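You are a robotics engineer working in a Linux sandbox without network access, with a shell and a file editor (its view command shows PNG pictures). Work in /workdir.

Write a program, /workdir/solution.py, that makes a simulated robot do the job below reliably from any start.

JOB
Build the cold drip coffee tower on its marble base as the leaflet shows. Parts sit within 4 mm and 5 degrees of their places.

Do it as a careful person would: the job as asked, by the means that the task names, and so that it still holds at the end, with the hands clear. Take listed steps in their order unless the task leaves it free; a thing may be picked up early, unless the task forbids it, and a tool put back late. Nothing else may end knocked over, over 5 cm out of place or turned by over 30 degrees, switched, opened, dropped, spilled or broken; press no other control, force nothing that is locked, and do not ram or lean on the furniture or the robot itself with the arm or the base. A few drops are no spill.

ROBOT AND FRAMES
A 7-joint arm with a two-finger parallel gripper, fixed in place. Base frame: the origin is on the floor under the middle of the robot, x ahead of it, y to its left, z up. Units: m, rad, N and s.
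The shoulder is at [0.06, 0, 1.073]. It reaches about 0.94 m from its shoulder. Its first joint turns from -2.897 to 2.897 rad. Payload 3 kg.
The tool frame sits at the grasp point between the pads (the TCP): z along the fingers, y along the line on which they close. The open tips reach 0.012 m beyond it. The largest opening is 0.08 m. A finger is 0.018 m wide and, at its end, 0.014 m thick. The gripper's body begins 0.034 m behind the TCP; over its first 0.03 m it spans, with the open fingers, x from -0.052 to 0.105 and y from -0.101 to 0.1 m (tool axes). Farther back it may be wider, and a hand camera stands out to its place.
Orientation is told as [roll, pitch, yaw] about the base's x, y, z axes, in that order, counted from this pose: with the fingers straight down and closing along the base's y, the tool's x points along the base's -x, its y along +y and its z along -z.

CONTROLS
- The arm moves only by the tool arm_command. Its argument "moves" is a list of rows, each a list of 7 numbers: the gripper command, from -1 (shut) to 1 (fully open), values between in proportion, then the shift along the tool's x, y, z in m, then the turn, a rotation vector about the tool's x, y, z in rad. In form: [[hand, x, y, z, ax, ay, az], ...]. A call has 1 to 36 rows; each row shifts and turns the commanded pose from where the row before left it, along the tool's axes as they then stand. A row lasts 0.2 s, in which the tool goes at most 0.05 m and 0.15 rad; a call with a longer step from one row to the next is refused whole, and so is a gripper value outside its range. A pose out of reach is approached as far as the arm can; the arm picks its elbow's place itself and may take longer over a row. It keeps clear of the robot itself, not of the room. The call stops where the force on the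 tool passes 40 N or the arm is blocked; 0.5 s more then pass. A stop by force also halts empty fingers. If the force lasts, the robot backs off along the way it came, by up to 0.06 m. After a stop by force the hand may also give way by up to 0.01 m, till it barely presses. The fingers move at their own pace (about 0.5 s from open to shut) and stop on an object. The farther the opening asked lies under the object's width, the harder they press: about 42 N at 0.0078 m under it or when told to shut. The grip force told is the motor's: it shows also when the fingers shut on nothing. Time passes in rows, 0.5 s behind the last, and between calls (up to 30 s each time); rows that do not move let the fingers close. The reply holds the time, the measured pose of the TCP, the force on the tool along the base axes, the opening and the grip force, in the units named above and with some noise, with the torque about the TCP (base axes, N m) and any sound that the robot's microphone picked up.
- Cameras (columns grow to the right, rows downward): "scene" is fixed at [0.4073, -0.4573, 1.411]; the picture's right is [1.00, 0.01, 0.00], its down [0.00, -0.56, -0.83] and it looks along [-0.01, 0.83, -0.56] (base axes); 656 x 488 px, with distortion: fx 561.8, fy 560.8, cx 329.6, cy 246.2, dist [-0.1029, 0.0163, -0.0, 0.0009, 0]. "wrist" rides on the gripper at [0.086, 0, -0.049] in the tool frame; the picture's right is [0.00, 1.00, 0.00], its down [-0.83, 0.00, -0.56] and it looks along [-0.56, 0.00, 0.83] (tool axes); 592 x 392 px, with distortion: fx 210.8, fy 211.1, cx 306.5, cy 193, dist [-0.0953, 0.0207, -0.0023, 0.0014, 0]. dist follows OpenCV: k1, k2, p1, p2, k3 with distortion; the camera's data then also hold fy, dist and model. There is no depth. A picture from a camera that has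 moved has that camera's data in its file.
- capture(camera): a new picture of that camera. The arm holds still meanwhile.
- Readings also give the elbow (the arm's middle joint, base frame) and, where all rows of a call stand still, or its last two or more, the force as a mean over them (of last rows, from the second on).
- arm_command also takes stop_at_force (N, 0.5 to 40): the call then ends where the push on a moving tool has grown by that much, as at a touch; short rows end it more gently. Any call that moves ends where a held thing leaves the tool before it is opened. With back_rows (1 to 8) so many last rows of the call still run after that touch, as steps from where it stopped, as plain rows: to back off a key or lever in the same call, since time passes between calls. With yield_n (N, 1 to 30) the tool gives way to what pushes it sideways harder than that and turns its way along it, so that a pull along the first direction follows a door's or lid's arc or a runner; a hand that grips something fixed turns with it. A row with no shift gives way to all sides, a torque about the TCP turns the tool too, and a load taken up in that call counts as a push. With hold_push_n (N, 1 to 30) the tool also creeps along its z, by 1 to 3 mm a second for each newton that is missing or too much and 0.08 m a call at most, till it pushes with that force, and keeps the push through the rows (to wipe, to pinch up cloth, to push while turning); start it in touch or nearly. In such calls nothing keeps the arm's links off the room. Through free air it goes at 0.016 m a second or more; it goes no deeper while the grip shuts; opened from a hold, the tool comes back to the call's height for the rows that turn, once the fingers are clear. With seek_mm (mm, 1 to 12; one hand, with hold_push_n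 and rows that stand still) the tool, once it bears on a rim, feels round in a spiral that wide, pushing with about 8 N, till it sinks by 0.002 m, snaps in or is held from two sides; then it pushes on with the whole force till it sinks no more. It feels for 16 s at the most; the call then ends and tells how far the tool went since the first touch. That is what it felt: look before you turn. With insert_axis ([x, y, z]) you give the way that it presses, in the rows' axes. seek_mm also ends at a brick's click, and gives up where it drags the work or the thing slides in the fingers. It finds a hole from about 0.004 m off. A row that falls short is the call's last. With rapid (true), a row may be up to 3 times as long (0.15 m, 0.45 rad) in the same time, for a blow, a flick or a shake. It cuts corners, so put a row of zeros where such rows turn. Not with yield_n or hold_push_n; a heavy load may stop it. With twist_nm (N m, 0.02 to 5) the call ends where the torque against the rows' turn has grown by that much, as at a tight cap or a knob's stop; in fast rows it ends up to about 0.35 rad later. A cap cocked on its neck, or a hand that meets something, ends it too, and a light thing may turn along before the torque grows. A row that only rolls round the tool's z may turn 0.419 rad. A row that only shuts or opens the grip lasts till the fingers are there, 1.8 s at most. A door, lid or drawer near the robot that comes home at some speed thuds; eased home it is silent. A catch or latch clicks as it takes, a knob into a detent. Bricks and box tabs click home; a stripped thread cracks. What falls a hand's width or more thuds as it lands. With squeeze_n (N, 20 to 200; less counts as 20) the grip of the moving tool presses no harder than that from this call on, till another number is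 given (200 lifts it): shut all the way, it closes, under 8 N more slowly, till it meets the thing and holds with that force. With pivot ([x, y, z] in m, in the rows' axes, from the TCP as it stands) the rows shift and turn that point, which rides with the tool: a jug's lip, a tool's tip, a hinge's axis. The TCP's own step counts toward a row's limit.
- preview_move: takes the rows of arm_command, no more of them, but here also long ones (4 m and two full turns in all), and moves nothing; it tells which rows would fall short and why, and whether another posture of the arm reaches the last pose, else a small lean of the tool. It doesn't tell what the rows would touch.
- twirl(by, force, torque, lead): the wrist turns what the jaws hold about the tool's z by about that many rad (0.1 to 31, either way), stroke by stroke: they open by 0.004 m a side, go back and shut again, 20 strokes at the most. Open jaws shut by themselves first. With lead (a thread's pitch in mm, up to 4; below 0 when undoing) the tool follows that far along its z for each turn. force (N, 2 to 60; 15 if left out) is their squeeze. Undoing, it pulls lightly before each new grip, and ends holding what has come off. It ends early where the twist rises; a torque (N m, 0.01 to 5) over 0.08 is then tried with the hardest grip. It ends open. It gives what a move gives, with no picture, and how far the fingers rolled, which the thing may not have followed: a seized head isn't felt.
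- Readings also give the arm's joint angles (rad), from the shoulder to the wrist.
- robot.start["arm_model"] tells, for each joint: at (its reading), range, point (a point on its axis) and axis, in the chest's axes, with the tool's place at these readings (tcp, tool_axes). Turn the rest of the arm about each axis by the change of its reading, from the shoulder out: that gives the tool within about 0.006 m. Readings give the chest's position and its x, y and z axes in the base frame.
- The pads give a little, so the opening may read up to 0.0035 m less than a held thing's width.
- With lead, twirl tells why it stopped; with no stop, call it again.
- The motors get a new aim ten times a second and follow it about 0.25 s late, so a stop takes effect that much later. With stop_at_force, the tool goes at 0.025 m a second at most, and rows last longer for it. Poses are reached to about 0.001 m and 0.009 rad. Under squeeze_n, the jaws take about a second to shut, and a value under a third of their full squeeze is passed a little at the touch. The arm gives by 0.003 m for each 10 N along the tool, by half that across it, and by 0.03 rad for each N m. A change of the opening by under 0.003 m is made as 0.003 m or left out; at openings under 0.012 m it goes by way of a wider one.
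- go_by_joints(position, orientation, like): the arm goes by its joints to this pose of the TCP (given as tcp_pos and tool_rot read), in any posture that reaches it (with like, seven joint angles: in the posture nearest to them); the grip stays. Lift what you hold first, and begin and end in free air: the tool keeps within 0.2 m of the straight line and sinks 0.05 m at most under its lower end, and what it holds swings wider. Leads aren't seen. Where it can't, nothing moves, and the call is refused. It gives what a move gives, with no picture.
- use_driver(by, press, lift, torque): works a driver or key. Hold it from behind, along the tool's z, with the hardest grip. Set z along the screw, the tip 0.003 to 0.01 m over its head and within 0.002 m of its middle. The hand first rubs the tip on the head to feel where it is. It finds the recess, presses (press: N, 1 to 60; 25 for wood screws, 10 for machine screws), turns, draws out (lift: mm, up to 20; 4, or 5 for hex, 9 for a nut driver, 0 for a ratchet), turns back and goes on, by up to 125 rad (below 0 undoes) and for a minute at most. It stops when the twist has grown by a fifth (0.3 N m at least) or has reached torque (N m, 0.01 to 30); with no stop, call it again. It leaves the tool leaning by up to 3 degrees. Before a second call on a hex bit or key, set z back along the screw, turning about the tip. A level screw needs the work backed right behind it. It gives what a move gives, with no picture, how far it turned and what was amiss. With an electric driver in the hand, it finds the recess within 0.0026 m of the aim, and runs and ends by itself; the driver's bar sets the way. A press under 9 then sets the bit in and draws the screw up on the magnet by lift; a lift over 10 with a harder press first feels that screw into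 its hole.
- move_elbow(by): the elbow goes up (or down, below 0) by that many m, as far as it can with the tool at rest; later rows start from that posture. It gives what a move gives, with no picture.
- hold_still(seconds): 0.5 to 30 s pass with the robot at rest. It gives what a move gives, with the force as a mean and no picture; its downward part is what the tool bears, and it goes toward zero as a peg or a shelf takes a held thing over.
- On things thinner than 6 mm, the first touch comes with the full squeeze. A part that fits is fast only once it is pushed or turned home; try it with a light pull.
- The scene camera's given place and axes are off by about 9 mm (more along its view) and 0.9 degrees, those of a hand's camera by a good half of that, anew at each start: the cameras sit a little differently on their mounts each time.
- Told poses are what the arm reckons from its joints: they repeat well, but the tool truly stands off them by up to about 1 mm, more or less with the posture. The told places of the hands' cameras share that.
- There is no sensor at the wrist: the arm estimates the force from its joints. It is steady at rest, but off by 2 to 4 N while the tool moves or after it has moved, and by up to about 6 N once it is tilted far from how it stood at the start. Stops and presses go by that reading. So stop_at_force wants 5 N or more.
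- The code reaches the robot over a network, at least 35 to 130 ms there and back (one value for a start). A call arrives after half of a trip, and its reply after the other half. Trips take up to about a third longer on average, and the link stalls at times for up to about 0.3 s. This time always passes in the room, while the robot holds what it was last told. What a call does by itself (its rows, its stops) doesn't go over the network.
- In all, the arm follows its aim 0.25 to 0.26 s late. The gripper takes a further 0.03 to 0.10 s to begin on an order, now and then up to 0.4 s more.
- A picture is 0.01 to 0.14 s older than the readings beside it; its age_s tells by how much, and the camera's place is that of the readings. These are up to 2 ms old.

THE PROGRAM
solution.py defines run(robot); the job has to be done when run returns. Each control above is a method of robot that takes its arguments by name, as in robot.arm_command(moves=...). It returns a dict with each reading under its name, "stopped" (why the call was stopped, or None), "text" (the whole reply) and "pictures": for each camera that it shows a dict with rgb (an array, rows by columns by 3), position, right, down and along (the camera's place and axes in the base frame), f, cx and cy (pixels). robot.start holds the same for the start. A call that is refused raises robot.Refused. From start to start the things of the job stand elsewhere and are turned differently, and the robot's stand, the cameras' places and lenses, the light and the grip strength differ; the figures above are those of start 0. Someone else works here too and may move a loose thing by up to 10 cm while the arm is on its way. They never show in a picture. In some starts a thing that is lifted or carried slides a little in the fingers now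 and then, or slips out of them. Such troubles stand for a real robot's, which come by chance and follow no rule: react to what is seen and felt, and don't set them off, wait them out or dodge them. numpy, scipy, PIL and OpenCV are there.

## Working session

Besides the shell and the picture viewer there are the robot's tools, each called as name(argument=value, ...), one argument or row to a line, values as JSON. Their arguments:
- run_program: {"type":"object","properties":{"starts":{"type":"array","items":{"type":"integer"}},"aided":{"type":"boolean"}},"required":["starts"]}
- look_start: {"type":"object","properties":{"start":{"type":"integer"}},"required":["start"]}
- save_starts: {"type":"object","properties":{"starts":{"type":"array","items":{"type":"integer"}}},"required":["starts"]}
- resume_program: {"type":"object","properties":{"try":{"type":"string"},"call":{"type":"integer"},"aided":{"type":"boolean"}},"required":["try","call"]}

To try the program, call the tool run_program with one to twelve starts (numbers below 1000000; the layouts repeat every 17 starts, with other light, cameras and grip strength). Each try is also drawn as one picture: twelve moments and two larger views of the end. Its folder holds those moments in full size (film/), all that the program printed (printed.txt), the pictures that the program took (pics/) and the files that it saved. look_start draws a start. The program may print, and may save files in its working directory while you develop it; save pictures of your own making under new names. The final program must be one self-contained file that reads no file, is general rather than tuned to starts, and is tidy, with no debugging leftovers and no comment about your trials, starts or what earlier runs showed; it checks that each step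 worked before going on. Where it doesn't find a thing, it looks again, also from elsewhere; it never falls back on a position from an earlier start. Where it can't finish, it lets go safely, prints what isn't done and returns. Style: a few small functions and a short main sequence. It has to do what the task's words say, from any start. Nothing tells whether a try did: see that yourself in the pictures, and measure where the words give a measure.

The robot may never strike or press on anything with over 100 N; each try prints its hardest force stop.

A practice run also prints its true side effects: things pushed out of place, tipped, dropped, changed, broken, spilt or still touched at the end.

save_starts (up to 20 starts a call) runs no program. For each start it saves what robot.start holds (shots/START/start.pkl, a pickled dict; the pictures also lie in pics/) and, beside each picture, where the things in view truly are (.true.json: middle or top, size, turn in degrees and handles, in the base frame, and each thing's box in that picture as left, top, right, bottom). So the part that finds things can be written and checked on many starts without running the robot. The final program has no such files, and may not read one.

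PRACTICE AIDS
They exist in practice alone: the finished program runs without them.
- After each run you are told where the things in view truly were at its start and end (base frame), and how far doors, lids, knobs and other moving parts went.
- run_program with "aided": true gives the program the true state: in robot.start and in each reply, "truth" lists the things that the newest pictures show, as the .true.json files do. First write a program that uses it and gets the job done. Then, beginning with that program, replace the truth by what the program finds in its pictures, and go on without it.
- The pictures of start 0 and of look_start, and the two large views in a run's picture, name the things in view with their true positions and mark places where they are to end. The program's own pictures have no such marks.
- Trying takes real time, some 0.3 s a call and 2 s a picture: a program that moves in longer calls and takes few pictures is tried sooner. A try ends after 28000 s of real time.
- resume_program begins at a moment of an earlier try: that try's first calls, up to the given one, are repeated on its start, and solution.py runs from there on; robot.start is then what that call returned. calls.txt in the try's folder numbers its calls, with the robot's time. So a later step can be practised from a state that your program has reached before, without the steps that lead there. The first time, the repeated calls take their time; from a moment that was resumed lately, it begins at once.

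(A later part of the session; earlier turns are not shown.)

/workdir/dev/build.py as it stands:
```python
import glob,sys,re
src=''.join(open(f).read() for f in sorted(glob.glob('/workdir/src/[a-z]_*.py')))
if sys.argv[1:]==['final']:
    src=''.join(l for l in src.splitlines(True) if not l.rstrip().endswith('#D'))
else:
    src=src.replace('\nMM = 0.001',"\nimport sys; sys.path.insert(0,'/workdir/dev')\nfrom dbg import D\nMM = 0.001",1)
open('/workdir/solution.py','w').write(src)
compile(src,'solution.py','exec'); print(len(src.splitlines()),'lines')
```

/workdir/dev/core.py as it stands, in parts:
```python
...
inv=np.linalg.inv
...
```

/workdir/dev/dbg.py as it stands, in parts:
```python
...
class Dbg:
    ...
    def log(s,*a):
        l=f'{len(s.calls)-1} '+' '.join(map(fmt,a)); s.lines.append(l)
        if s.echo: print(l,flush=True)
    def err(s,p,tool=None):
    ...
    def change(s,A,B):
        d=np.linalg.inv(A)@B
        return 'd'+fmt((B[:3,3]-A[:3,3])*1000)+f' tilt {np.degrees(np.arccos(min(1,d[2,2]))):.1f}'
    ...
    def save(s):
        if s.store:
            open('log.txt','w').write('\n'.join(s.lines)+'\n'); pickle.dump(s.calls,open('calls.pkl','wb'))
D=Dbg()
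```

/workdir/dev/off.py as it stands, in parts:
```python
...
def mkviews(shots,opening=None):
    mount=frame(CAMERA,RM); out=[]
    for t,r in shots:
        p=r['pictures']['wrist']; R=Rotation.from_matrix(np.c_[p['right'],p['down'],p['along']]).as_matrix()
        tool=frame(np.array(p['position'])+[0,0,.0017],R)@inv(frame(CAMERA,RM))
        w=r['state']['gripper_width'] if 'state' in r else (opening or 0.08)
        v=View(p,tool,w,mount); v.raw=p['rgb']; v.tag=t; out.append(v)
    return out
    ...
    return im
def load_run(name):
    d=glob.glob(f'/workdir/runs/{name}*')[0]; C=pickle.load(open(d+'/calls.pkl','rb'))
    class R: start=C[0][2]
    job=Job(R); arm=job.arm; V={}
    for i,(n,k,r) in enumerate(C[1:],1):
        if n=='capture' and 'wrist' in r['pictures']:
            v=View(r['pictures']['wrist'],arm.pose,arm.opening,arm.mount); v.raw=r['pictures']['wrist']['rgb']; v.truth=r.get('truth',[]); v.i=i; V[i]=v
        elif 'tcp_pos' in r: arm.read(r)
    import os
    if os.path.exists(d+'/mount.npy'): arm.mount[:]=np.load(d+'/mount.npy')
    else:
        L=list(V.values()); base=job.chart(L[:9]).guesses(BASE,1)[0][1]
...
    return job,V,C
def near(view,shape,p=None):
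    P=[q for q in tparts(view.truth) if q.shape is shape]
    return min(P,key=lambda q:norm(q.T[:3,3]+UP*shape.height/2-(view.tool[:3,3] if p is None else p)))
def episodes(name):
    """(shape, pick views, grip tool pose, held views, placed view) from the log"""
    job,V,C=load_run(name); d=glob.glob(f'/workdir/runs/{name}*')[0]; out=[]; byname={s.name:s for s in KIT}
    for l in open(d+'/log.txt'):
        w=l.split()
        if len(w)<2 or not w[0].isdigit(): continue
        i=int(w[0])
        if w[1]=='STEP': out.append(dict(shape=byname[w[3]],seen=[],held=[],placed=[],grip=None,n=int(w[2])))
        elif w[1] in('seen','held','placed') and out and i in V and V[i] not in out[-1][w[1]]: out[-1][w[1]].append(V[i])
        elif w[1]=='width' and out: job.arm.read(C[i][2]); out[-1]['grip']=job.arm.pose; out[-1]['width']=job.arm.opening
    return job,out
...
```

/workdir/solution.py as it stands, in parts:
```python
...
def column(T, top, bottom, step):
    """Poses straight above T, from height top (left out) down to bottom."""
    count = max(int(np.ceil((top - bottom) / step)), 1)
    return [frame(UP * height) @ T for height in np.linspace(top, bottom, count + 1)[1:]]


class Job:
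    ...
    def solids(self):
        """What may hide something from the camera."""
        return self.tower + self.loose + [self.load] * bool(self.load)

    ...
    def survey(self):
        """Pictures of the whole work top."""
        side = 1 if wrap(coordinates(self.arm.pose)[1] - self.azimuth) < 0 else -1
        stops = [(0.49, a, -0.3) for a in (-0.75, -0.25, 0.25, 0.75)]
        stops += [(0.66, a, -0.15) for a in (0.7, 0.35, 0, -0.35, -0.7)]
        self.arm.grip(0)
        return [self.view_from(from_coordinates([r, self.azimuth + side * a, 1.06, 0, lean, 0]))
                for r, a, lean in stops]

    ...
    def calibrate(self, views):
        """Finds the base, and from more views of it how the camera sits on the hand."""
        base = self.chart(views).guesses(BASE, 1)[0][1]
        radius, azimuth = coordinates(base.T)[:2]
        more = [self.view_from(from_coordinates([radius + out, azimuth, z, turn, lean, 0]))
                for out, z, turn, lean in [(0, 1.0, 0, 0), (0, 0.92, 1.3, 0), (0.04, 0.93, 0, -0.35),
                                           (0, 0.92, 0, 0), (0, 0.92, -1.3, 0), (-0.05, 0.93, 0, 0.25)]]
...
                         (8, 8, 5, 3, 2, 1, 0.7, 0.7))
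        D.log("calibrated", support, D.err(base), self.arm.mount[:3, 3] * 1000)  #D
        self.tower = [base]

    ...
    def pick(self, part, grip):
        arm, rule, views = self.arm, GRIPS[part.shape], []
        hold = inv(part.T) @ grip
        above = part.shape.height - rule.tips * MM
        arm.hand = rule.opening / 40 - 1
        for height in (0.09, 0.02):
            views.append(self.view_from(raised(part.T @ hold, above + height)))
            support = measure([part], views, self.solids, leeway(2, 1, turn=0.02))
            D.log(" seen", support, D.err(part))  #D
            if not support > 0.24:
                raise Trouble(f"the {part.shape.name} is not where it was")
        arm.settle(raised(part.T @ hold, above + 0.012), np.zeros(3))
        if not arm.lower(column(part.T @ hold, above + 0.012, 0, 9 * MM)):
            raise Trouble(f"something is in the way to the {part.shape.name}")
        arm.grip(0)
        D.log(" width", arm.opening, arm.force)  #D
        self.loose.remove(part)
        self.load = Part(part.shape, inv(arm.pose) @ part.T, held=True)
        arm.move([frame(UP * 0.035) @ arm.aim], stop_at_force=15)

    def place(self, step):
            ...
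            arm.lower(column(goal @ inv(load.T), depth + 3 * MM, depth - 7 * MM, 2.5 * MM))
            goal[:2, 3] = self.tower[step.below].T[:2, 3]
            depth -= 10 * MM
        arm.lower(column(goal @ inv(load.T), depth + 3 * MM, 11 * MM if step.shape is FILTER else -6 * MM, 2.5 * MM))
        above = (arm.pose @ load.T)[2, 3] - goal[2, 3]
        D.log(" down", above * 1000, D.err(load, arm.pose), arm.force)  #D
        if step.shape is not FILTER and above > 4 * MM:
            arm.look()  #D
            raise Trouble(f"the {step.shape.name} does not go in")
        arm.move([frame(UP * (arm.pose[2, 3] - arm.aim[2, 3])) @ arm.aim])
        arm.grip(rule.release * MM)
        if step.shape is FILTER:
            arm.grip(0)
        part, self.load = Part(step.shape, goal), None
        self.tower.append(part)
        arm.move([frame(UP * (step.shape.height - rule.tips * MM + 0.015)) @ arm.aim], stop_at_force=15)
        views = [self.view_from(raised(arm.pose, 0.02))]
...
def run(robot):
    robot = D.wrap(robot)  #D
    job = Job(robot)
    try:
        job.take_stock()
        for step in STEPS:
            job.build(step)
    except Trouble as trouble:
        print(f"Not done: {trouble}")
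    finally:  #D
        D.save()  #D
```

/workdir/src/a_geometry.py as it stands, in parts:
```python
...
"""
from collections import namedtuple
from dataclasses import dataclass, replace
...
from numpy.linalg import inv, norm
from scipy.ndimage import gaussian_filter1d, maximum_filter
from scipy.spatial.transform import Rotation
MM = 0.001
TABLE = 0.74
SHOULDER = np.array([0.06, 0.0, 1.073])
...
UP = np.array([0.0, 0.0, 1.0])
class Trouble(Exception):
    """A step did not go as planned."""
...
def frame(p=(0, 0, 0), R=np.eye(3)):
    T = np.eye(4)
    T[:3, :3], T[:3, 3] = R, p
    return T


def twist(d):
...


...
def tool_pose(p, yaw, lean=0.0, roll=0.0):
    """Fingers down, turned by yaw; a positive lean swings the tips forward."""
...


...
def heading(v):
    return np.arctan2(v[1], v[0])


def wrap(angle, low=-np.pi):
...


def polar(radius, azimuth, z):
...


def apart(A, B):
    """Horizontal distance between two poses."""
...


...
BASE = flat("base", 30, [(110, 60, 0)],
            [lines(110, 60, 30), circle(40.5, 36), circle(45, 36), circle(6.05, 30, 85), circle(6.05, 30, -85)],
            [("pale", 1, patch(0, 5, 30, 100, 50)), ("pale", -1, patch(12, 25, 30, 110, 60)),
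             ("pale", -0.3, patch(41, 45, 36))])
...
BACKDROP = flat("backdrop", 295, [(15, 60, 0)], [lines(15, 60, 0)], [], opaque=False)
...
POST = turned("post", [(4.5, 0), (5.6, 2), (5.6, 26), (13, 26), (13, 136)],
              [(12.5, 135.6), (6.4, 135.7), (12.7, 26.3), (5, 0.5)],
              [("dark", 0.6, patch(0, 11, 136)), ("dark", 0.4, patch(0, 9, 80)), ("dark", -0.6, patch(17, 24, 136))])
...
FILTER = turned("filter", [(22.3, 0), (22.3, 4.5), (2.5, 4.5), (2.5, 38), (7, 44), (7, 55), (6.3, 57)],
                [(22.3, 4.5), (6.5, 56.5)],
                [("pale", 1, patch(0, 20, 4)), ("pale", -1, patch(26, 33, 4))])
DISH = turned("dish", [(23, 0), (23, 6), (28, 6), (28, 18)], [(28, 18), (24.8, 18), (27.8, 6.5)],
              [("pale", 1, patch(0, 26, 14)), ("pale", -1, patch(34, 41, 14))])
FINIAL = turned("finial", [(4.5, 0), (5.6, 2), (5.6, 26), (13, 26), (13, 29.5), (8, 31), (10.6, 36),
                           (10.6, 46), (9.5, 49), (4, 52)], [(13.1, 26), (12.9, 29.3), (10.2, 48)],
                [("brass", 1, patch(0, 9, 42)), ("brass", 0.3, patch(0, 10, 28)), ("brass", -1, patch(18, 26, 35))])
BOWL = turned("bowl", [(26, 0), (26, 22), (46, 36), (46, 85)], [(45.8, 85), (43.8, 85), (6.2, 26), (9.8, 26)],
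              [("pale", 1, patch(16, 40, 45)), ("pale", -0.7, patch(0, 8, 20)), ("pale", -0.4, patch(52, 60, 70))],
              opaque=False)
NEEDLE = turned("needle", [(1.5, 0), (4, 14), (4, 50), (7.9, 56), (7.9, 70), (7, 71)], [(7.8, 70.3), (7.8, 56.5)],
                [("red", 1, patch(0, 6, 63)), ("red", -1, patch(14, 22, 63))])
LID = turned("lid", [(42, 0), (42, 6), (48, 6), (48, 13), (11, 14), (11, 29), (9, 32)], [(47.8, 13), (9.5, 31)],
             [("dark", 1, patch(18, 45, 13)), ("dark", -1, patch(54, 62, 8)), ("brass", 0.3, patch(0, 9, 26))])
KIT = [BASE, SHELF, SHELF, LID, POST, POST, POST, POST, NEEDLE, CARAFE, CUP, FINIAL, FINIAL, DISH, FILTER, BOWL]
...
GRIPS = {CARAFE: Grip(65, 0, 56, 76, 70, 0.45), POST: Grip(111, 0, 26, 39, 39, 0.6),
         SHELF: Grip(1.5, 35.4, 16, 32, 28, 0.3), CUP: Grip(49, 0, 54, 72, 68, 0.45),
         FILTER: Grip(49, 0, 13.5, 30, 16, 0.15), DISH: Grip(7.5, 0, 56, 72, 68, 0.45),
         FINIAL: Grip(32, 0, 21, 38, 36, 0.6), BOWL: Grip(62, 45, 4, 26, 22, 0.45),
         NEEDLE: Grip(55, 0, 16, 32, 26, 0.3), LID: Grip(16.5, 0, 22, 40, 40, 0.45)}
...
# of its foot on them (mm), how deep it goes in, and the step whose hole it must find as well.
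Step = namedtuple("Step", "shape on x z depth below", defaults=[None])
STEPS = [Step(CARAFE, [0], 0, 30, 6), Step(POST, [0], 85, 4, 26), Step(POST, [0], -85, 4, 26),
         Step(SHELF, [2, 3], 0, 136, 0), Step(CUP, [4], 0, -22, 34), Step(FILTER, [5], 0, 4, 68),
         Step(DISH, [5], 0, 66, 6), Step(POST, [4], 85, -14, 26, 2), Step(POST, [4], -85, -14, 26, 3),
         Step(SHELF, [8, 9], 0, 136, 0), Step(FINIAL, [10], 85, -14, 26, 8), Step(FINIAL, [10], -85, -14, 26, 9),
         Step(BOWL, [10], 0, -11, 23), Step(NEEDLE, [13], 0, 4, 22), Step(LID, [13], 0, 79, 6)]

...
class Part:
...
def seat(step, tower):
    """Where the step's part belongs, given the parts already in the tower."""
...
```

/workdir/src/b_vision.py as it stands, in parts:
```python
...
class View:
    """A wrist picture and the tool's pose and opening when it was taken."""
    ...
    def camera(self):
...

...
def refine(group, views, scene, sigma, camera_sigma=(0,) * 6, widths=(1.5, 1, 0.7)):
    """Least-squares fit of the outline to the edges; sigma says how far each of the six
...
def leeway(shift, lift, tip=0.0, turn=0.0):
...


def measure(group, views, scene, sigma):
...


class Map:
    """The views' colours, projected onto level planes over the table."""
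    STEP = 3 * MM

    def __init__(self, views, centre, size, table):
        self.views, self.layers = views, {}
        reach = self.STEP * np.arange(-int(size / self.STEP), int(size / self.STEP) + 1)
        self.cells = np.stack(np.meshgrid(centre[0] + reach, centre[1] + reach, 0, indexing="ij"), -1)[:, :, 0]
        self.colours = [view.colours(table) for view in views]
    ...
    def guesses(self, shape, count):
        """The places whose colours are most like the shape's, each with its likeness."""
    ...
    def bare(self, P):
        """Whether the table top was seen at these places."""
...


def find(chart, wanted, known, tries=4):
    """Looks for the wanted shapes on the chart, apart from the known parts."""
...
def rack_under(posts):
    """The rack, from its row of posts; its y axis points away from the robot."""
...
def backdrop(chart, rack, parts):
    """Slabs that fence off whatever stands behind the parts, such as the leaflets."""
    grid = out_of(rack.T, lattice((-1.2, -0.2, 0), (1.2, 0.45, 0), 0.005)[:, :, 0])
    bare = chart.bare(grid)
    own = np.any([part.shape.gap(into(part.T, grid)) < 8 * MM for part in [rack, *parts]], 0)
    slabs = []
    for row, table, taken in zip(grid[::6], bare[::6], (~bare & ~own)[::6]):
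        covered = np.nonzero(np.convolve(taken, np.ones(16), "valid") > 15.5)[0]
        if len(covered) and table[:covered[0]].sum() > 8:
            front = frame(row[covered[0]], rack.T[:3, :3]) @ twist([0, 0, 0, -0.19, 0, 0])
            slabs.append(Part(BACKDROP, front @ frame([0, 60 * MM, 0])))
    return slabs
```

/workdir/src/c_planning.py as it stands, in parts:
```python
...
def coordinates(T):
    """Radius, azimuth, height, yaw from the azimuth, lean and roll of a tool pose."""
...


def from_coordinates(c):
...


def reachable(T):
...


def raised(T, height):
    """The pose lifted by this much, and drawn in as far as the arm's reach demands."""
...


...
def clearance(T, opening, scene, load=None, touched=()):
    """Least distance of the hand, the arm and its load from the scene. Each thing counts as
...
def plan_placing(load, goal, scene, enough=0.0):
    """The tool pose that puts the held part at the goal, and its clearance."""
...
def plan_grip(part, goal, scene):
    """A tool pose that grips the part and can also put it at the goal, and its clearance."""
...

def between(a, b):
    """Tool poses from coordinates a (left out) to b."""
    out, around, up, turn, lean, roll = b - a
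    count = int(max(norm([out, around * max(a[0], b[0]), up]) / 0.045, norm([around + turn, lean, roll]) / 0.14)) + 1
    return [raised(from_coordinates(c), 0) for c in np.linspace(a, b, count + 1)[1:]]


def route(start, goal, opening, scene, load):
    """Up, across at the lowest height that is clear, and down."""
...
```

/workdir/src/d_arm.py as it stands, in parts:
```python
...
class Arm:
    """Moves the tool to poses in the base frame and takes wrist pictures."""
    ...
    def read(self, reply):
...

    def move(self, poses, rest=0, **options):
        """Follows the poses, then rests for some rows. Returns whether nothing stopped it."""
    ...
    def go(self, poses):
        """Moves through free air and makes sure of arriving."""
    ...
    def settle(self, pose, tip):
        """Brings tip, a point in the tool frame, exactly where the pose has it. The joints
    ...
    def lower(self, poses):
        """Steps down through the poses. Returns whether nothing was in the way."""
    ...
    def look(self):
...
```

View /workdir/tmp/a.png

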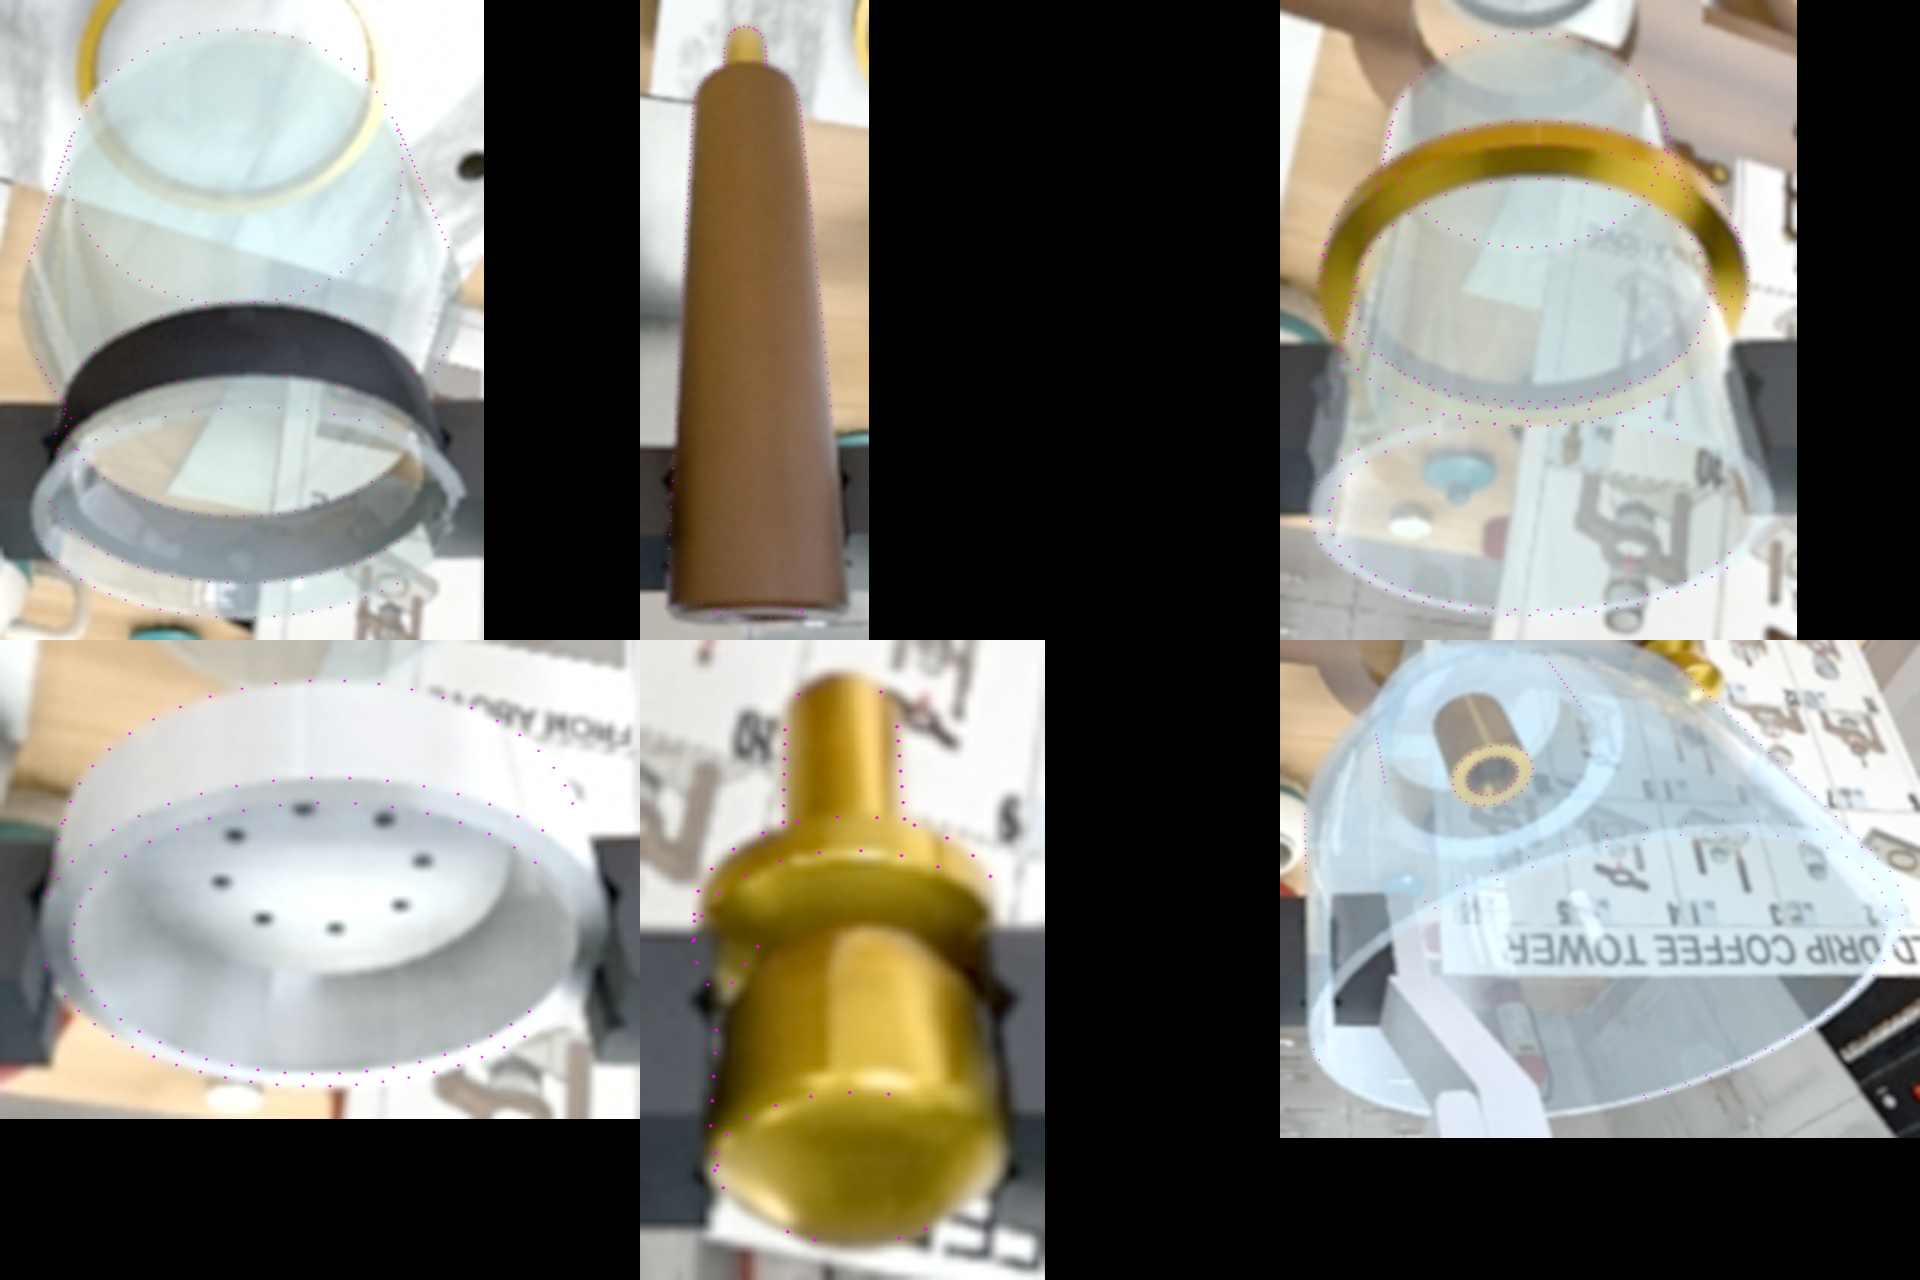

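```bash
cd /workdir; python3 - <<'E'
p='src/a_geometry.py'; s=open(p).read()
s=s.replace("Step(DISH, [5], 0, 66, 6)","Step(DISH, [5], 0, 65.5, 6)").replace("Step(BOWL, [10], 0, -11, 23)","Step(BOWL, [10], 0, -10, 22)").replace("Step(LID, [13], 0, 79, 6)","Step(LID, [13], 0, 78, 7)")
s=s.replace("from scipy.ndimage import gaussian_filter1d, maximum_filter","from scipy.ndimage import gaussian_filter1d, maximum_filter, median_filter")
open(p,'w').write(s)
p='src/b_vision.py'; s=open(p).read()
a=s.index('    slabs = []\n')
s=s[:a]+'''    fronts = []
    for table, taken in zip(bare[::6], (~bare & ~own)[::6]):
        covered = np.nonzero(np.convolve(taken, np.ones(16), "valid") > 15.5)[0]
        fronts.append(covered[0] if len(covered) and table[:covered[0]].sum() > 8 else len(table))
    return [Part(BACKDROP, frame(row[front], rack.T[:3, :3]) @ twist([0, 0, 0, -0.19, 0, 0]) @ frame([0, 60 * MM, 0]))
            for row, front in zip(grid[::6], median_filter(fronts, 5)) if front < len(row)]
'''
s=s.replace('''class Map:''','''def support_in(view, group, scene):
    """The share of the group's outline that lies on edges in one view; nan if it is out of sight."""
    return refine(group, [view], scene, np.zeros(6), widths=[0.7])


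class Map:''')
open(p,'w').write(s)
p='src/c_planning.py'; s=open(p).read()
s=s.replace('''def between(a, b):''','''def vantage(T, scene):
    """The pose, raised as far as it takes to keep well clear of the scene."""
    T = raised(T, 0)
    while clearance(T, 0.0, scene) < 0.025:
        T = raised(T, 0.02)
    return T


def between(a, b):''')
open(p,'w').write(s)
E
cat > src/e_job.py <<'E'


# ---------------------------------------------------------------- the job

SIDESTEPS = [MM * r * np.array([np.cos(a), np.sin(a), 0]) for r, count in ((0, 2), (1, 4), (2, 6))
             for a in np.arange(count) * 2 * np.pi / count + r]
FILTER_DROP = 11 * MM       # the fingers have no room to take the filter any deeper into the cup


def column(T, top, bottom, step):
    """Poses straight above T, from height top (left out) down to bottom."""
    count = max(int(np.ceil((top - bottom) / step)), 1)
    return [frame(UP * height) @ T for height in np.linspace(top, bottom, count + 1)[1:]]


class Bench:
    """The arm, and what it has seen of the things on the table."""

    def __init__(self, robot):
        self.arm = Arm(robot)
        self.tower, self.loose, self.fixed, self.load = [], [], [], None
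        scene = robot.start["pictures"]["scene"]
        watched = scene["position"] + scene["along"] * (TABLE + 0.02 - scene["position"][2]) / scene["along"][2]
        self.azimuth = heading(watched - SHOULDER)      # of the middle of the work top
        self.table = np.array([[polar(r, self.azimuth + a, TABLE) for a in np.arange(-0.6, 0.6, 0.02)]
                               for r in np.arange(0.42, 0.7, 0.01)])

    @property
    def scene(self):
        return self.tower + self.loose + self.fixed

    @property
    def solids(self):
        """What may hide something from the camera."""
        return self.tower + self.loose + ([self.load] if self.load else [])

    @property
    def missing(self):
        return list((Counter(KIT) - Counter(part.shape for part in self.solids)).elements())

    def view_from(self, pose):
        self.arm.go(route(self.arm.pose, pose, round(self.arm.opening, 3), self.scene, self.load))
        return self.arm.look()

    def tour(self, poses):
        """Pictures from these poses, taken with the fingers shut."""
        self.arm.hand = -1.0
        poses = [vantage(pose, self.scene) for pose in poses]
        return [self.view_from(pose) for pose in poses if reachable(pose)]

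    def survey(self, turn=0.0):
        """Pictures of the whole work top."""
        side = 1 if wrap(coordinates(self.arm.pose)[1] - self.azimuth) < 0 else -1
        stops = [(0.49, a, -0.3) for a in (-0.75, -0.25, 0.25, 0.75)]
        stops += [(0.66, a, -0.15) for a in (0.7, 0.35, 0, -0.35, -0.7)]
        return self.tour([from_coordinates([r, self.azimuth + side * a - turn / 8, 1.06, turn, lean, 0])
                          for r, a, lean in stops])

    def look_around(self, place):
        """Pictures of one place from several sides."""
        yaws = heading(place - SHOULDER) + np.array([-1.1, 0, 1.1, 2.2])
        return self.tour([tool_pose([*place[:2], 0.96], yaw, -0.1) for yaw in yaws])

    def chart(self, views):
        return Map(views, polar(0.6, self.azimuth, 0), 0.66, self.table)


def calibrate(bench, views):
    """Finds the base, and from more views of it how the camera sits on the hand."""
    stops = [(0, 1.0, 0, 0), (0, 0.92, 1.3, 0), (0.04, 0.93, 0, -0.35),
             (0, 0.92, 0, 0), (0, 0.92, -1.3, 0), (-0.05, 0.93, 0, 0.25)]
    for _, base in bench.chart(views).guesses(BASE, 1):
        radius, azimuth = coordinates(base.T)[:2]
        more = bench.tour([from_coordinates([radius + out, azimuth, z, turn, lean, 0]) for out, z, turn, lean in stops])
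        support = refine([base], views + more, [], leeway(10, 5, 0, 0.1), [0.005] * 3 + [0.012] * 3,
                         (8, 8, 5, 3, 2, 1, 0.7, 0.7))
        D.log("calibrated", support, D.err(base), bench.arm.mount[:3, 3] * 1000)  #D
        if support > 0.35:
            bench.tower = [base]


def update(bench, chart):
    """Forgets the parts that are gone from their places, and looks for all that are missing."""
    for part in list(bench.loose):
        supports = [support_in(view, [part], bench.solids) for view in chart.views if apart(view.camera, part.T) < 0.25]
        D.log(" still", part.shape.name, np.array(supports), D.err(part))  #D
        if len(supports) > 2 and np.max(supports) < 0.18:
            bench.loose.remove(part)
    found = find(chart, bench.missing, bench.scene)
    bench.loose += found
    D.log("found", [(p.shape.name, D.err(p)) for p in found], "missing", [s.name for s in bench.missing])  #D


def search(bench, place=None):
    """Looks for what is missing: near the place if one is given, then all over, from two sides."""
    if place is not None:
        update(bench, bench.chart(bench.look_around(place)))
    for turn in (0.8, -0.8):
        if bench.missing:
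            update(bench, bench.chart(bench.survey(turn)))


def take_stock(bench):
    for turn in (0, 0.8, -0.8):
        views = bench.survey(turn)
        calibrate(bench, views)
        if bench.tower:
            break
    else:
        raise Trouble("the base was not found")
    chart = bench.chart(views)
    update(bench, chart)
    search(bench)
    posts = [part for part in bench.loose if part.shape is POST]
    if len(posts) < 2:
        raise Trouble("the posts were not found")
    rack = rack_under(posts)
    bench.fixed = [rack] + backdrop(chart, rack, bench.scene)


def check_hold(bench):
    """Makes sure that the fingers still have the part between them."""
    shape = bench.load.shape
    if not 0.55 < bench.arm.opening / (GRIPS[shape].width * MM) < 1.35:
        bench.load = None
        raise Trouble(f"the {shape.name} is not in the fingers")


def pick(bench, part, grip):
    arm, rule, views = bench.arm, GRIPS[part.shape], []
    hold = inv(part.T) @ grip
    above = part.shape.height - rule.tips * MM
    arm.hand = rule.opening / 40 - 1
    for height in (0.08, 0.018):
        views.append(bench.view_from(raised(part.T @ hold, above + height)))
        measure([part], views, bench.solids, leeway(2, 0.7, turn=0.02))
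        support = support_in(views[-1], [part], bench.solids)
        D.log(" seen", support, D.err(part))  #D
        if not support > 0.22:
            bench.loose.remove(part)
            raise Trouble(f"the {part.shape.name} is not where it was")
    bench.loose.remove(part)
    arm.settle(raised(part.T @ hold, above + 0.012), np.zeros(3))
    if not arm.lower(column(part.T @ hold, above + 0.012, 0, 6 * MM)):
        raise Trouble(f"something is in the way to the {part.shape.name}")
    arm.grip(0)
    D.log(" width", arm.opening, arm.force)  #D
    bench.load = Part(part.shape, inv(arm.pose) @ part.T, held=True)
    check_hold(bench)
    arm.move([frame(UP * 0.035) @ arm.aim], stop_at_force=15)
    check_hold(bench)


def measure_load(bench, view):
    """The held part mostly sits as it was gripped, but it may have slid."""
    check_hold(bench)
    load, slid = bench.load, replace(bench.load)
    before = load.T  #D
    steady = refine([load], [view], [], np.array([0.7 * MM, 0.7 * MM, 0.5 * MM, 0.004, 0.005, 0.01]))
    moved = measure([slid], [view], [], np.array([3 * MM, 0.7 * MM, 3 * MM, 0.01, 0.06, 0.02]))
    D.log(" held", steady, D.err(load, view.tool), D.change(before, load.T), "|", moved, D.change(before, slid.T))  #D
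    if moved > 1.2 * steady:
        D.log(" SLID", D.err(slid, view.tool))  #D
        load.T = slid.T


def sink(bench, goal, depth, hole=None):
    """Lowers the held part onto the goal, which lies depth under the first rim, and returns
    how far above it the part stopped. Under that rim it makes for a second hole, if given."""
    arm, load = bench.arm, bench.load
    pose, top = goal @ inv(load.T), depth + 3 * MM
    bottom = FILTER_DROP if load.shape is FILTER and depth else -6 * MM
    arm.settle(frame(UP * top) @ pose, load.T[:3, 3])
    shift = np.zeros(3) if hole is None else (hole - goal[:3, 3]) * [1, 1, 0]
    arm.lower([frame(shift * (T[2, 3] - pose[2, 3] < depth - 6 * MM)) @ T for T in column(pose, top, bottom, 2.5 * MM)])
    above = (arm.pose @ load.T)[2, 3] - goal[2, 3]
    D.log(" down", above * 1000, D.err(load, arm.pose), arm.force)  #D
    check_hold(bench)
    return above


def let_go(bench):
    """Opens the fingers and draws them up clear of the part."""
    arm, shape = bench.arm, bench.load.shape
    arm.move([frame(UP * (arm.pose[2, 3] - arm.aim[2, 3])) @ arm.aim])
    arm.grip(GRIPS[shape].release * MM)
    if shape is FILTER and arm.pose[2, 3] > TABLE + 0.1:
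        arm.grip(0)
    bench.load = None
    arm.move([frame(UP * (shape.height - GRIPS[shape].tips * MM + 0.015)) @ arm.aim], stop_at_force=15)


def facing(bench, goal):
    """The turn of the held part on the goal that leaves the hand the most room."""
    pose, room = plan_placing(bench.load, goal, bench.scene)
    D.log(" placing", room * 1000, pose is not None and coordinates(pose)[3:])  #D
    if pose is None:
        raise Trouble(f"there is no room to set the {bench.load.shape.name} down")
    return inv(goal) @ pose @ bench.load.T


def hover(bench, goal, height):
    view = bench.view_from(raised(goal @ inv(bench.load.T), height))
    measure_load(bench, view)
    return view


def measure_tower(bench, views, parts=()):
    """Fits the tower as a whole, then these of its parts, which have a little play."""
    measure(bench.tower, views, bench.solids, leeway(1, 0.7, 0, 0.006))
    support = support_in(views[-1], bench.tower, bench.solids)
    D.log(" tower", support, D.err(bench.tower[0]))  #D
    if not support > 0.2:
        raise Trouble("the tower is not where it was")
    for part in parts:
        before = part.T  #D
        refine([part], views, bench.solids, leeway(0.4, 0, 0, 0.005))
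        D.log(" under", part.shape.name, D.err(part), D.change(before, part.T))  #D


def place(bench, step):
    arm, tower, depth = bench.arm, bench.tower, step.depth * MM
    spin = facing(bench, seat(step, tower))
    views = [hover(bench, seat(step, tower) @ spin, depth + 0.045)]
    measure_tower(bench, views)
    for sidestep in SIDESTEPS:
        views = [views[0], hover(bench, seat(step, tower) @ spin, depth + 0.009)]
        measure_tower(bench, views, [tower[i] for i in step.on + step.below])
        hole = tower[step.below[0]].T[:3, 3] + sidestep if step.below else None
        above = sink(bench, frame(sidestep) @ seat(step, tower) @ spin, depth, hole)
        if abs(above) < 3.5 * MM or step.shape is FILTER and above < 2 * FILTER_DROP:
            break
        arm.move([frame(UP * (depth + 0.009 - above)) @ arm.aim], stop_at_force=15)
    else:
        raise Trouble(f"the {step.shape.name} does not go in")
    let_go(bench)
    part = Part(step.shape, seat(step, tower) @ spin)
    views = [bench.view_from(raised(arm.pose, 0.02))]
    measure(tower, views, bench.solids + [part], leeway(1, 0.7, 0, 0.006))
    part.T = seat(step, tower) @ spin
    support = refine([part], views, bench.solids, leeway(0.6, 0, 0, 0.01))
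    D.log(" placed", support, D.err(part), D.change(seat(step, tower) @ spin, part.T))  #D
    if not support > 0.2:
        raise Trouble(f"the {step.shape.name} is not seen in its place")
    tower.append(part)


def put_down(bench, goal):
    """Stands the held part on the table, or in the rack."""
    goal = goal @ facing(bench, goal)
    shape = bench.load.shape
    depth = 26 * MM if shape in (POST, NEEDLE, FINIAL) else 0
    hover(bench, goal, depth + 0.02)
    sink(bench, goal, depth)
    let_go(bench)
    bench.loose.append(Part(shape, goal))


def build(bench, step):
    for _ in range(5):
        plans = [(*plan_grip(part, seat(step, bench.tower), bench.scene), part)
                 for part in bench.loose if part.shape is step.shape]
        grip, room, part = max(plans, key=lambda plan: plan[1], default=(None, 0, None))
        D.log("STEP", len(bench.tower), step.shape.name, room * 1000, grip is not None and coordinates(grip)[3:5])  #D
        if grip is None:
            raise Trouble(f"no {step.shape.name} was found within reach")
        try:
            pick(bench, part, grip)
            return place(bench, step)
        except Trouble as trouble:
            D.log("TROUBLE", trouble)  #D
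            recover(bench, part.T)
    raise Trouble(f"the {step.shape.name} could not be set in")


def recover(bench, origin):
    """Puts back what is still held and looks around again."""
    here = bench.arm.pose[:3, 3]
    if bench.load and 0.55 < bench.arm.opening / (GRIPS[bench.load.shape].width * MM) < 1.35:
        put_down(bench, origin)
    bench.load = None
    bench.arm.move([frame(UP * 0.05) @ bench.arm.aim], stop_at_force=15)
    search(bench, here)


def run(robot):
    robot = D.wrap(robot)  #D
    bench = Bench(robot)
    try:
        take_stock(bench)
        for step in STEPS:
            build(bench, step)
        bench.arm.go([raised(bench.arm.pose, 0.06)])
    except Trouble as trouble:
        print(f"Not done: {trouble}")
    finally:  #D
        D.save()  #D
E
python3 - <<'E'
p='/workdir/src/a_geometry.py'; s=open(p).read()
s=s.replace("from collections import namedtuple","from collections import Counter, namedtuple")
s=s.replace('defaults=[None])','defaults=[[]])').replace("26, 2), Step","26, [2]), Step").replace("26, 3),","26, [3]),").replace("26, 8),","26, [8]),").replace("26, 9),","26, [9]),")
open(p,'w').write(s)
p='/workdir/dev/off.py'; s=open(p).read()
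a=s.index('def load_run'); b=s.index('def near')
s=s[:a]+'''def load_run(name):
    import os
    d=glob.glob(f'/workdir/runs/{name}')+glob.glob(f'/workdir/runs/{name}_*'); d=d[0]; C=pickle.load(open(d+'/calls.pkl','rb'))
    class R: start=C[0][2]
    job=Bench(R); arm=job.arm; job.dir=d
    def views(n=999):
        V={}
        for i,(nm,k,r) in enumerate(C[1:],1):
            if nm=='capture' and 'wrist' in r['pictures']:
                if len(V)>=n: break
                v=View(r['pictures']['wrist'],arm.pose,arm.opening,arm.mount); v.raw=r['pictures']['wrist']['rgb']; v.truth=r.get('truth',[]); v.i=i; V[i]=v
            elif 'tcp_pos' in r: arm.read(r)
        return V
    if os.path.exists(d+'/mount.npy'): arm.mount[:]=np.load(d+'/mount.npy')
    else:
        L=list(views(15).values()); base=job.chart(L[:9]).guesses(BASE,1)[0][1]
        refine([base],L[:15],[],leeway(10,5,0,.1),[.005]*3+[.012]*3,(8,8,5,3,2,1,.7,.7)); np.save(d+'/mount.npy',arm.mount)
    return job,views(),C
'''+s[b:]
s=s.replace("d=glob.glob(f'/workdir/runs/{name}*')[0]; out=[]","d=job.dir; out=[]")
open(p,'w').write(s)
E
grep -n "^STEPS" -A5 src/a_geometry.py; python3 dev/build.py
```

```text
213:STEPS = [Step(CARAFE, [0], 0, 30, 6), Step(POST, [0], 85, 4, 26), Step(POST, [0], -85, 4, 26),
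214-         Step(SHELF, [2, 3], 0, 136, 0), Step(CUP, [4], 0, -22, 34), Step(FILTER, [5], 0, 4, 68),
215-         Step(DISH, [5], 0, 65.5, 6), Step(POST, [4], 85, -14, 26, [2]), Step(POST, [4], -85, -14, 26, [3]),
216-         Step(SHELF, [8, 9], 0, 136, 0), Step(FINIAL, [10], 85, -14, 26, [8]), Step(FINIAL, [10], -85, -14, 26, [9]),
217-         Step(BOWL, [10], 0, -10, 22), Step(NEEDLE, [13], 0, 4, 22), Step(LID, [13], 0, 78, 7)]
218-
1072 lines
```

run_program(
  starts=[1,2,3,4],
  aided=true,
)

```text
start 1: the program ran to its end; ended at 718 s after 591 calls; force stops 0; side effects: dt bowl is still touched; picture: runs/016_start1/film.png
truly, at the start (base frame, m): marble tower base middle [0.284, 0.522, 0.758], turned -42.0 degrees; walnut post middle [0.576, 0.439, 0.81], turned -45.0 degrees; walnut post middle [0.612, 0.403, 0.81], turned -45.0 degrees; walnut post middle [0.647, 0.368, 0.81], turned -45.0 degrees; walnut post middle [0.683, 0.333, 0.81], turned -45.0 degrees; walnut ring shelf middle [0.534, 0.256, 0.746], turned -43.0 degrees; brass finial middle [0.495, 0.456, 0.766], turned -10.0 degrees; walnut ring shelf middle [0.423, 0.22, 0.746], turned -41.0 degrees; brass finial middle [0.701, 0.212, 0.766], turned 51.0 degrees; small glass carafe middle [0.319, 0.675, 0.781], turned 134.0 degrees; glass grounds cup middle [0.169, 0.437, 0.776], turned 72.0 degrees; steel filter disc middle [0.278, 0.36, 0.768], turned -178.0 degrees; white drip dish middle [0.032, 0.595, 0.749], turned -34.0 degrees; glass water bowl middle [0.155, 0.646, 0.782], turned 135.0 degrees; red valve needle middle [0.627, 0.312, 0.775], turned -45.0 degrees; walnut tower lid middle [0.078, 0.745, 0.756], turned 117.0 degrees
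truly, at the end (base frame, m): marble tower base middle [0.284, 0.522, 0.758], turned -42.0 degrees; walnut post middle [0.221, 0.578, 0.812], turned 30.0 degrees; walnut post middle [0.348, 0.465, 0.812], turned 27.0 degrees; walnut post middle [0.348, 0.465, 0.934], turned -16.0 degrees; walnut post middle [0.221, 0.578, 0.934], turned -46.0 degrees; walnut ring shelf middle [0.284, 0.521, 1.008], turned -41.0 degrees; brass finial middle [0.348, 0.465, 1.014], turned -42.0 degrees; walnut ring shelf middle [0.284, 0.521, 0.886], turned -42.0 degrees; brass finial middle [0.22, 0.578, 1.014], turned 105.0 degrees; small glass carafe middle [0.284, 0.522, 0.811], turned 133.0 degrees; glass grounds cup middle [0.284, 0.522, 0.894], turned 56.0 degrees; steel filter disc middle [0.285, 0.522, 0.89], turned 180.0 degrees; white drip dish middle [0.285, 0.521, 0.932], turned -34.0 degrees; glass water bowl middle [-0.146, 0.592, 1.029], turned 111.0 degrees; red valve needle middle [0.627, 0.312, 0.775], turned -45.0 degrees; walnut tower lid middle [0.078, 0.745, 0.756], turned 117.0 degrees
Not done: no bowl was found within reach

start 2: the program ran to its end; ended at 347 s after 232 calls; force stops 0; side effects: none; picture: runs/016_start2/film.png
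truly, at the start (base frame, m): marble tower base middle [0.563, 0.122, 0.758], turned -94.0 degrees; walnut post middle [0.657, -0.055, 0.81], turned -90.0 degrees; walnut post middle [0.657, -0.105, 0.81], turned -90.0 degrees; walnut post middle [0.657, -0.155, 0.81], turned -90.0 degrees; walnut post middle [0.657, -0.205, 0.81], turned -90.0 degrees; walnut ring shelf middle [0.513, -0.177, 0.746], turned -89.0 degrees; brass finial middle [0.457, 0.176, 0.766], turned -62.0 degrees; walnut ring shelf middle [0.408, -0.104, 0.746], turned -85.0 degrees; brass finial middle [0.603, -0.105, 0.768], turned -90.0 degrees; small glass carafe middle [0.577, 0.354, 0.781], turned 77.0 degrees; glass grounds cup middle [0.378, 0.116, 0.776], turned -145.0 degrees; steel filter disc middle [0.413, 0.291, 0.768], turned -94.0 degrees; white drip dish middle [0.383, 0.439, 0.749], turned 166.0 degrees; glass water bowl middle [0.617, 0.529, 0.782], turned -146.0 degrees; red valve needle middle [0.603, -0.18, 0.775], turned -90.0 degrees; walnut tower lid middle [0.442, 0.558, 0.756], turned -81.0 degrees
truly, at the end (base frame, m): marble tower base middle [0.563, 0.122, 0.758], turned -94.0 degrees; walnut post middle [0.657, -0.055, 0.81], turned -90.0 degrees; walnut post middle [0.657, -0.105, 0.81], turned -90.0 degrees; walnut post middle [0.657, -0.155, 0.81], turned -90.0 degrees; walnut post middle [0.657, -0.205, 0.81], turned -90.0 degrees; walnut ring shelf middle [0.513, -0.177, 0.746], turned -89.0 degrees; brass finial middle [0.457, 0.176, 0.766], turned -62.0 degrees; walnut ring shelf middle [0.408, -0.104, 0.746], turned -85.0 degrees; brass finial middle [0.603, -0.105, 0.768], turned -90.0 degrees; small glass carafe middle [0.563, 0.122, 0.811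], turned 48.0 degrees; glass grounds cup middle [0.378, 0.116, 0.776], turned -145.0 degrees; steel filter disc middle [0.413, 0.291, 0.768], turned -94.0 degrees; white drip dish middle [0.383, 0.439, 0.749], turned 166.0 degrees; glass water bowl middle [0.617, 0.529, 0.782], turned -146.0 degrees; red valve needle middle [0.603, -0.18, 0.775], turned -90.0 degrees; walnut tower lid middle [0.442, 0.558, 0.756], turned -81.0 degrees
  return _methods._mean(a, axis=axis, dtype=dtype,
  ret = um.true_divide(
Not done: the post could not be set in

start 3: the program ran to its end; ended at 694 s after 625 calls; force stops 0; side effects: none; picture: runs/016_start3/film.png
truly, at the start (base frame, m): marble tower base middle [0.345, 0.451, 0.758], turned -64.0 degrees; walnut post middle [0.539, 0.39, 0.81], turned -45.0 degrees; walnut post middle [0.574, 0.355, 0.81], turned -45.0 degrees; walnut post middle [0.609, 0.32, 0.81], turned -45.0 degrees; walnut post middle [0.645, 0.284, 0.81], turned -45.0 degrees; walnut ring shelf middle [0.529, 0.197, 0.746], turned -41.0 degrees; brass finial middle [0.683, 0.222, 0.766], turned 112.0 degrees; walnut ring shelf middle [0.379, 0.183, 0.746], turned -41.0 degrees; brass finial middle [0.27, 0.272, 0.766], turned -61.0 degrees; small glass carafe middle [0.238, 0.63, 0.781], turned -180.0 degrees; glass grounds cup middle [0.181, 0.388, 0.776], turned 179.0 degrees; steel filter disc middle [-0.002, 0.537, 0.768], turned 91.0 degrees; white drip dish middle [0.113, 0.511, 0.749], turned 66.0 degrees; glass water bowl middle [0.122, 0.762, 0.782], turned -57.0 degrees; red valve needle middle [0.589, 0.264, 0.775], turned -45.0 degrees; walnut tower lid middle [0.064, 0.643, 0.756], turned -45.0 degrees
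truly, at the end (base frame, m): marble tower base middle [0.345, 0.451, 0.758], turned -64.0 degrees; walnut post middle [0.307, 0.527, 0.812], turned 20.0 degrees; walnut post middle [0.383, 0.375, 0.812], turned 1.0 degrees; walnut post middle [0.382, 0.375, 0.934], turned -30.0 degrees; walnut post middle [0.307, 0.527, 0.934], turned -60.0 degrees; walnut ring shelf middle [0.345, 0.451, 1.008], turned -64.0 degrees; brass finial middle [0.382, 0.375, 1.014], turned 126.0 degrees; walnut ring shelf middle [0.345, 0.451, 0.886], turned -64.0 degrees; brass finial middle [0.307, 0.527, 1.014], turned -45.0 degrees; small glass carafe middle [0.345, 0.451, 0.811], turned 165.0 degrees; glass grounds cup middle [0.345, 0.451, 0.894], turned 165.0 degrees; glass water bowl middle [0.346, 0.451, 1.034], turned -88.0 degrees; walnut tower lid middle [0.346, 0.451, 1.086], turned -75.0 degrees

start 4: the program ran to its end; ended at 858 s after 733 calls; force stops 0; side effects: none; picture: runs/016_start4/film.png
truly, at the start (base frame, m): marble tower base middle [0.441, 0.116, 0.758], turned 72.0 degrees; walnut post middle [0.666, -0.118, 0.81], turned -92.0 degrees; walnut post middle [0.664, -0.168, 0.81], turned -92.0 degrees; walnut post middle [0.662, -0.218, 0.81], turned -92.0 degrees; walnut post middle [0.66, -0.268, 0.81], turned -92.0 degrees; walnut ring shelf middle [0.513, -0.244, 0.746], turned -85.0 degrees; brass finial middle [0.639, 0.108, 0.766], turned -173.0 degrees; walnut ring shelf middle [0.397, -0.137, 0.746], turned -91.0 degrees; brass finial middle [0.699, 0.101, 0.766], turned -49.0 degrees; small glass carafe middle [0.616, 0.286, 0.781], turned -111.0 degrees; glass grounds cup middle [0.609, 0.004, 0.776], turned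 -26.0 degrees; steel filter disc middle [0.603, 0.179, 0.768], turned -148.0 degrees; white drip dish middle [0.449, 0.366, 0.749], turned -109.0 degrees; glass water bowl middle [0.598, 0.404, 0.782], turned -85.0 degrees; red valve needle middle [0.607, -0.241, 0.775], turned -92.0 degrees; walnut tower lid middle [0.461, 0.491, 0.756], turned -66.0 degrees
truly, at the end (base frame, m): marble tower base middle [0.441, 0.116, 0.758], turned 72.0 degrees; walnut post middle [0.416, 0.034, 0.812], turned 13.0 degrees; walnut post middle [0.416, 0.034, 0.934], turned -74.0 degrees; walnut ring shelf middle [0.441, 0.115, 1.008], turned -107.0 degrees; brass finial middle [0.467, 0.196, 1.014], turned -158.0 degrees; walnut ring shelf middle [0.442, 0.115, 0.886], turned -108.0 degrees; brass finial middle [0.416, 0.034, 1.014], turned -123.0 degrees; small glass carafe middle [0.442, 0.116, 0.811], turned -141.0 degrees; glass grounds cup middle [0.442, 0.115, 0.894], turned -10.0 degrees; glass water bowl middle [0.441, 0.116, 1.034], turned -102.0 degrees; walnut tower lid middle [0.442, 0.115, 1.086], turned -96.0 degrees
```

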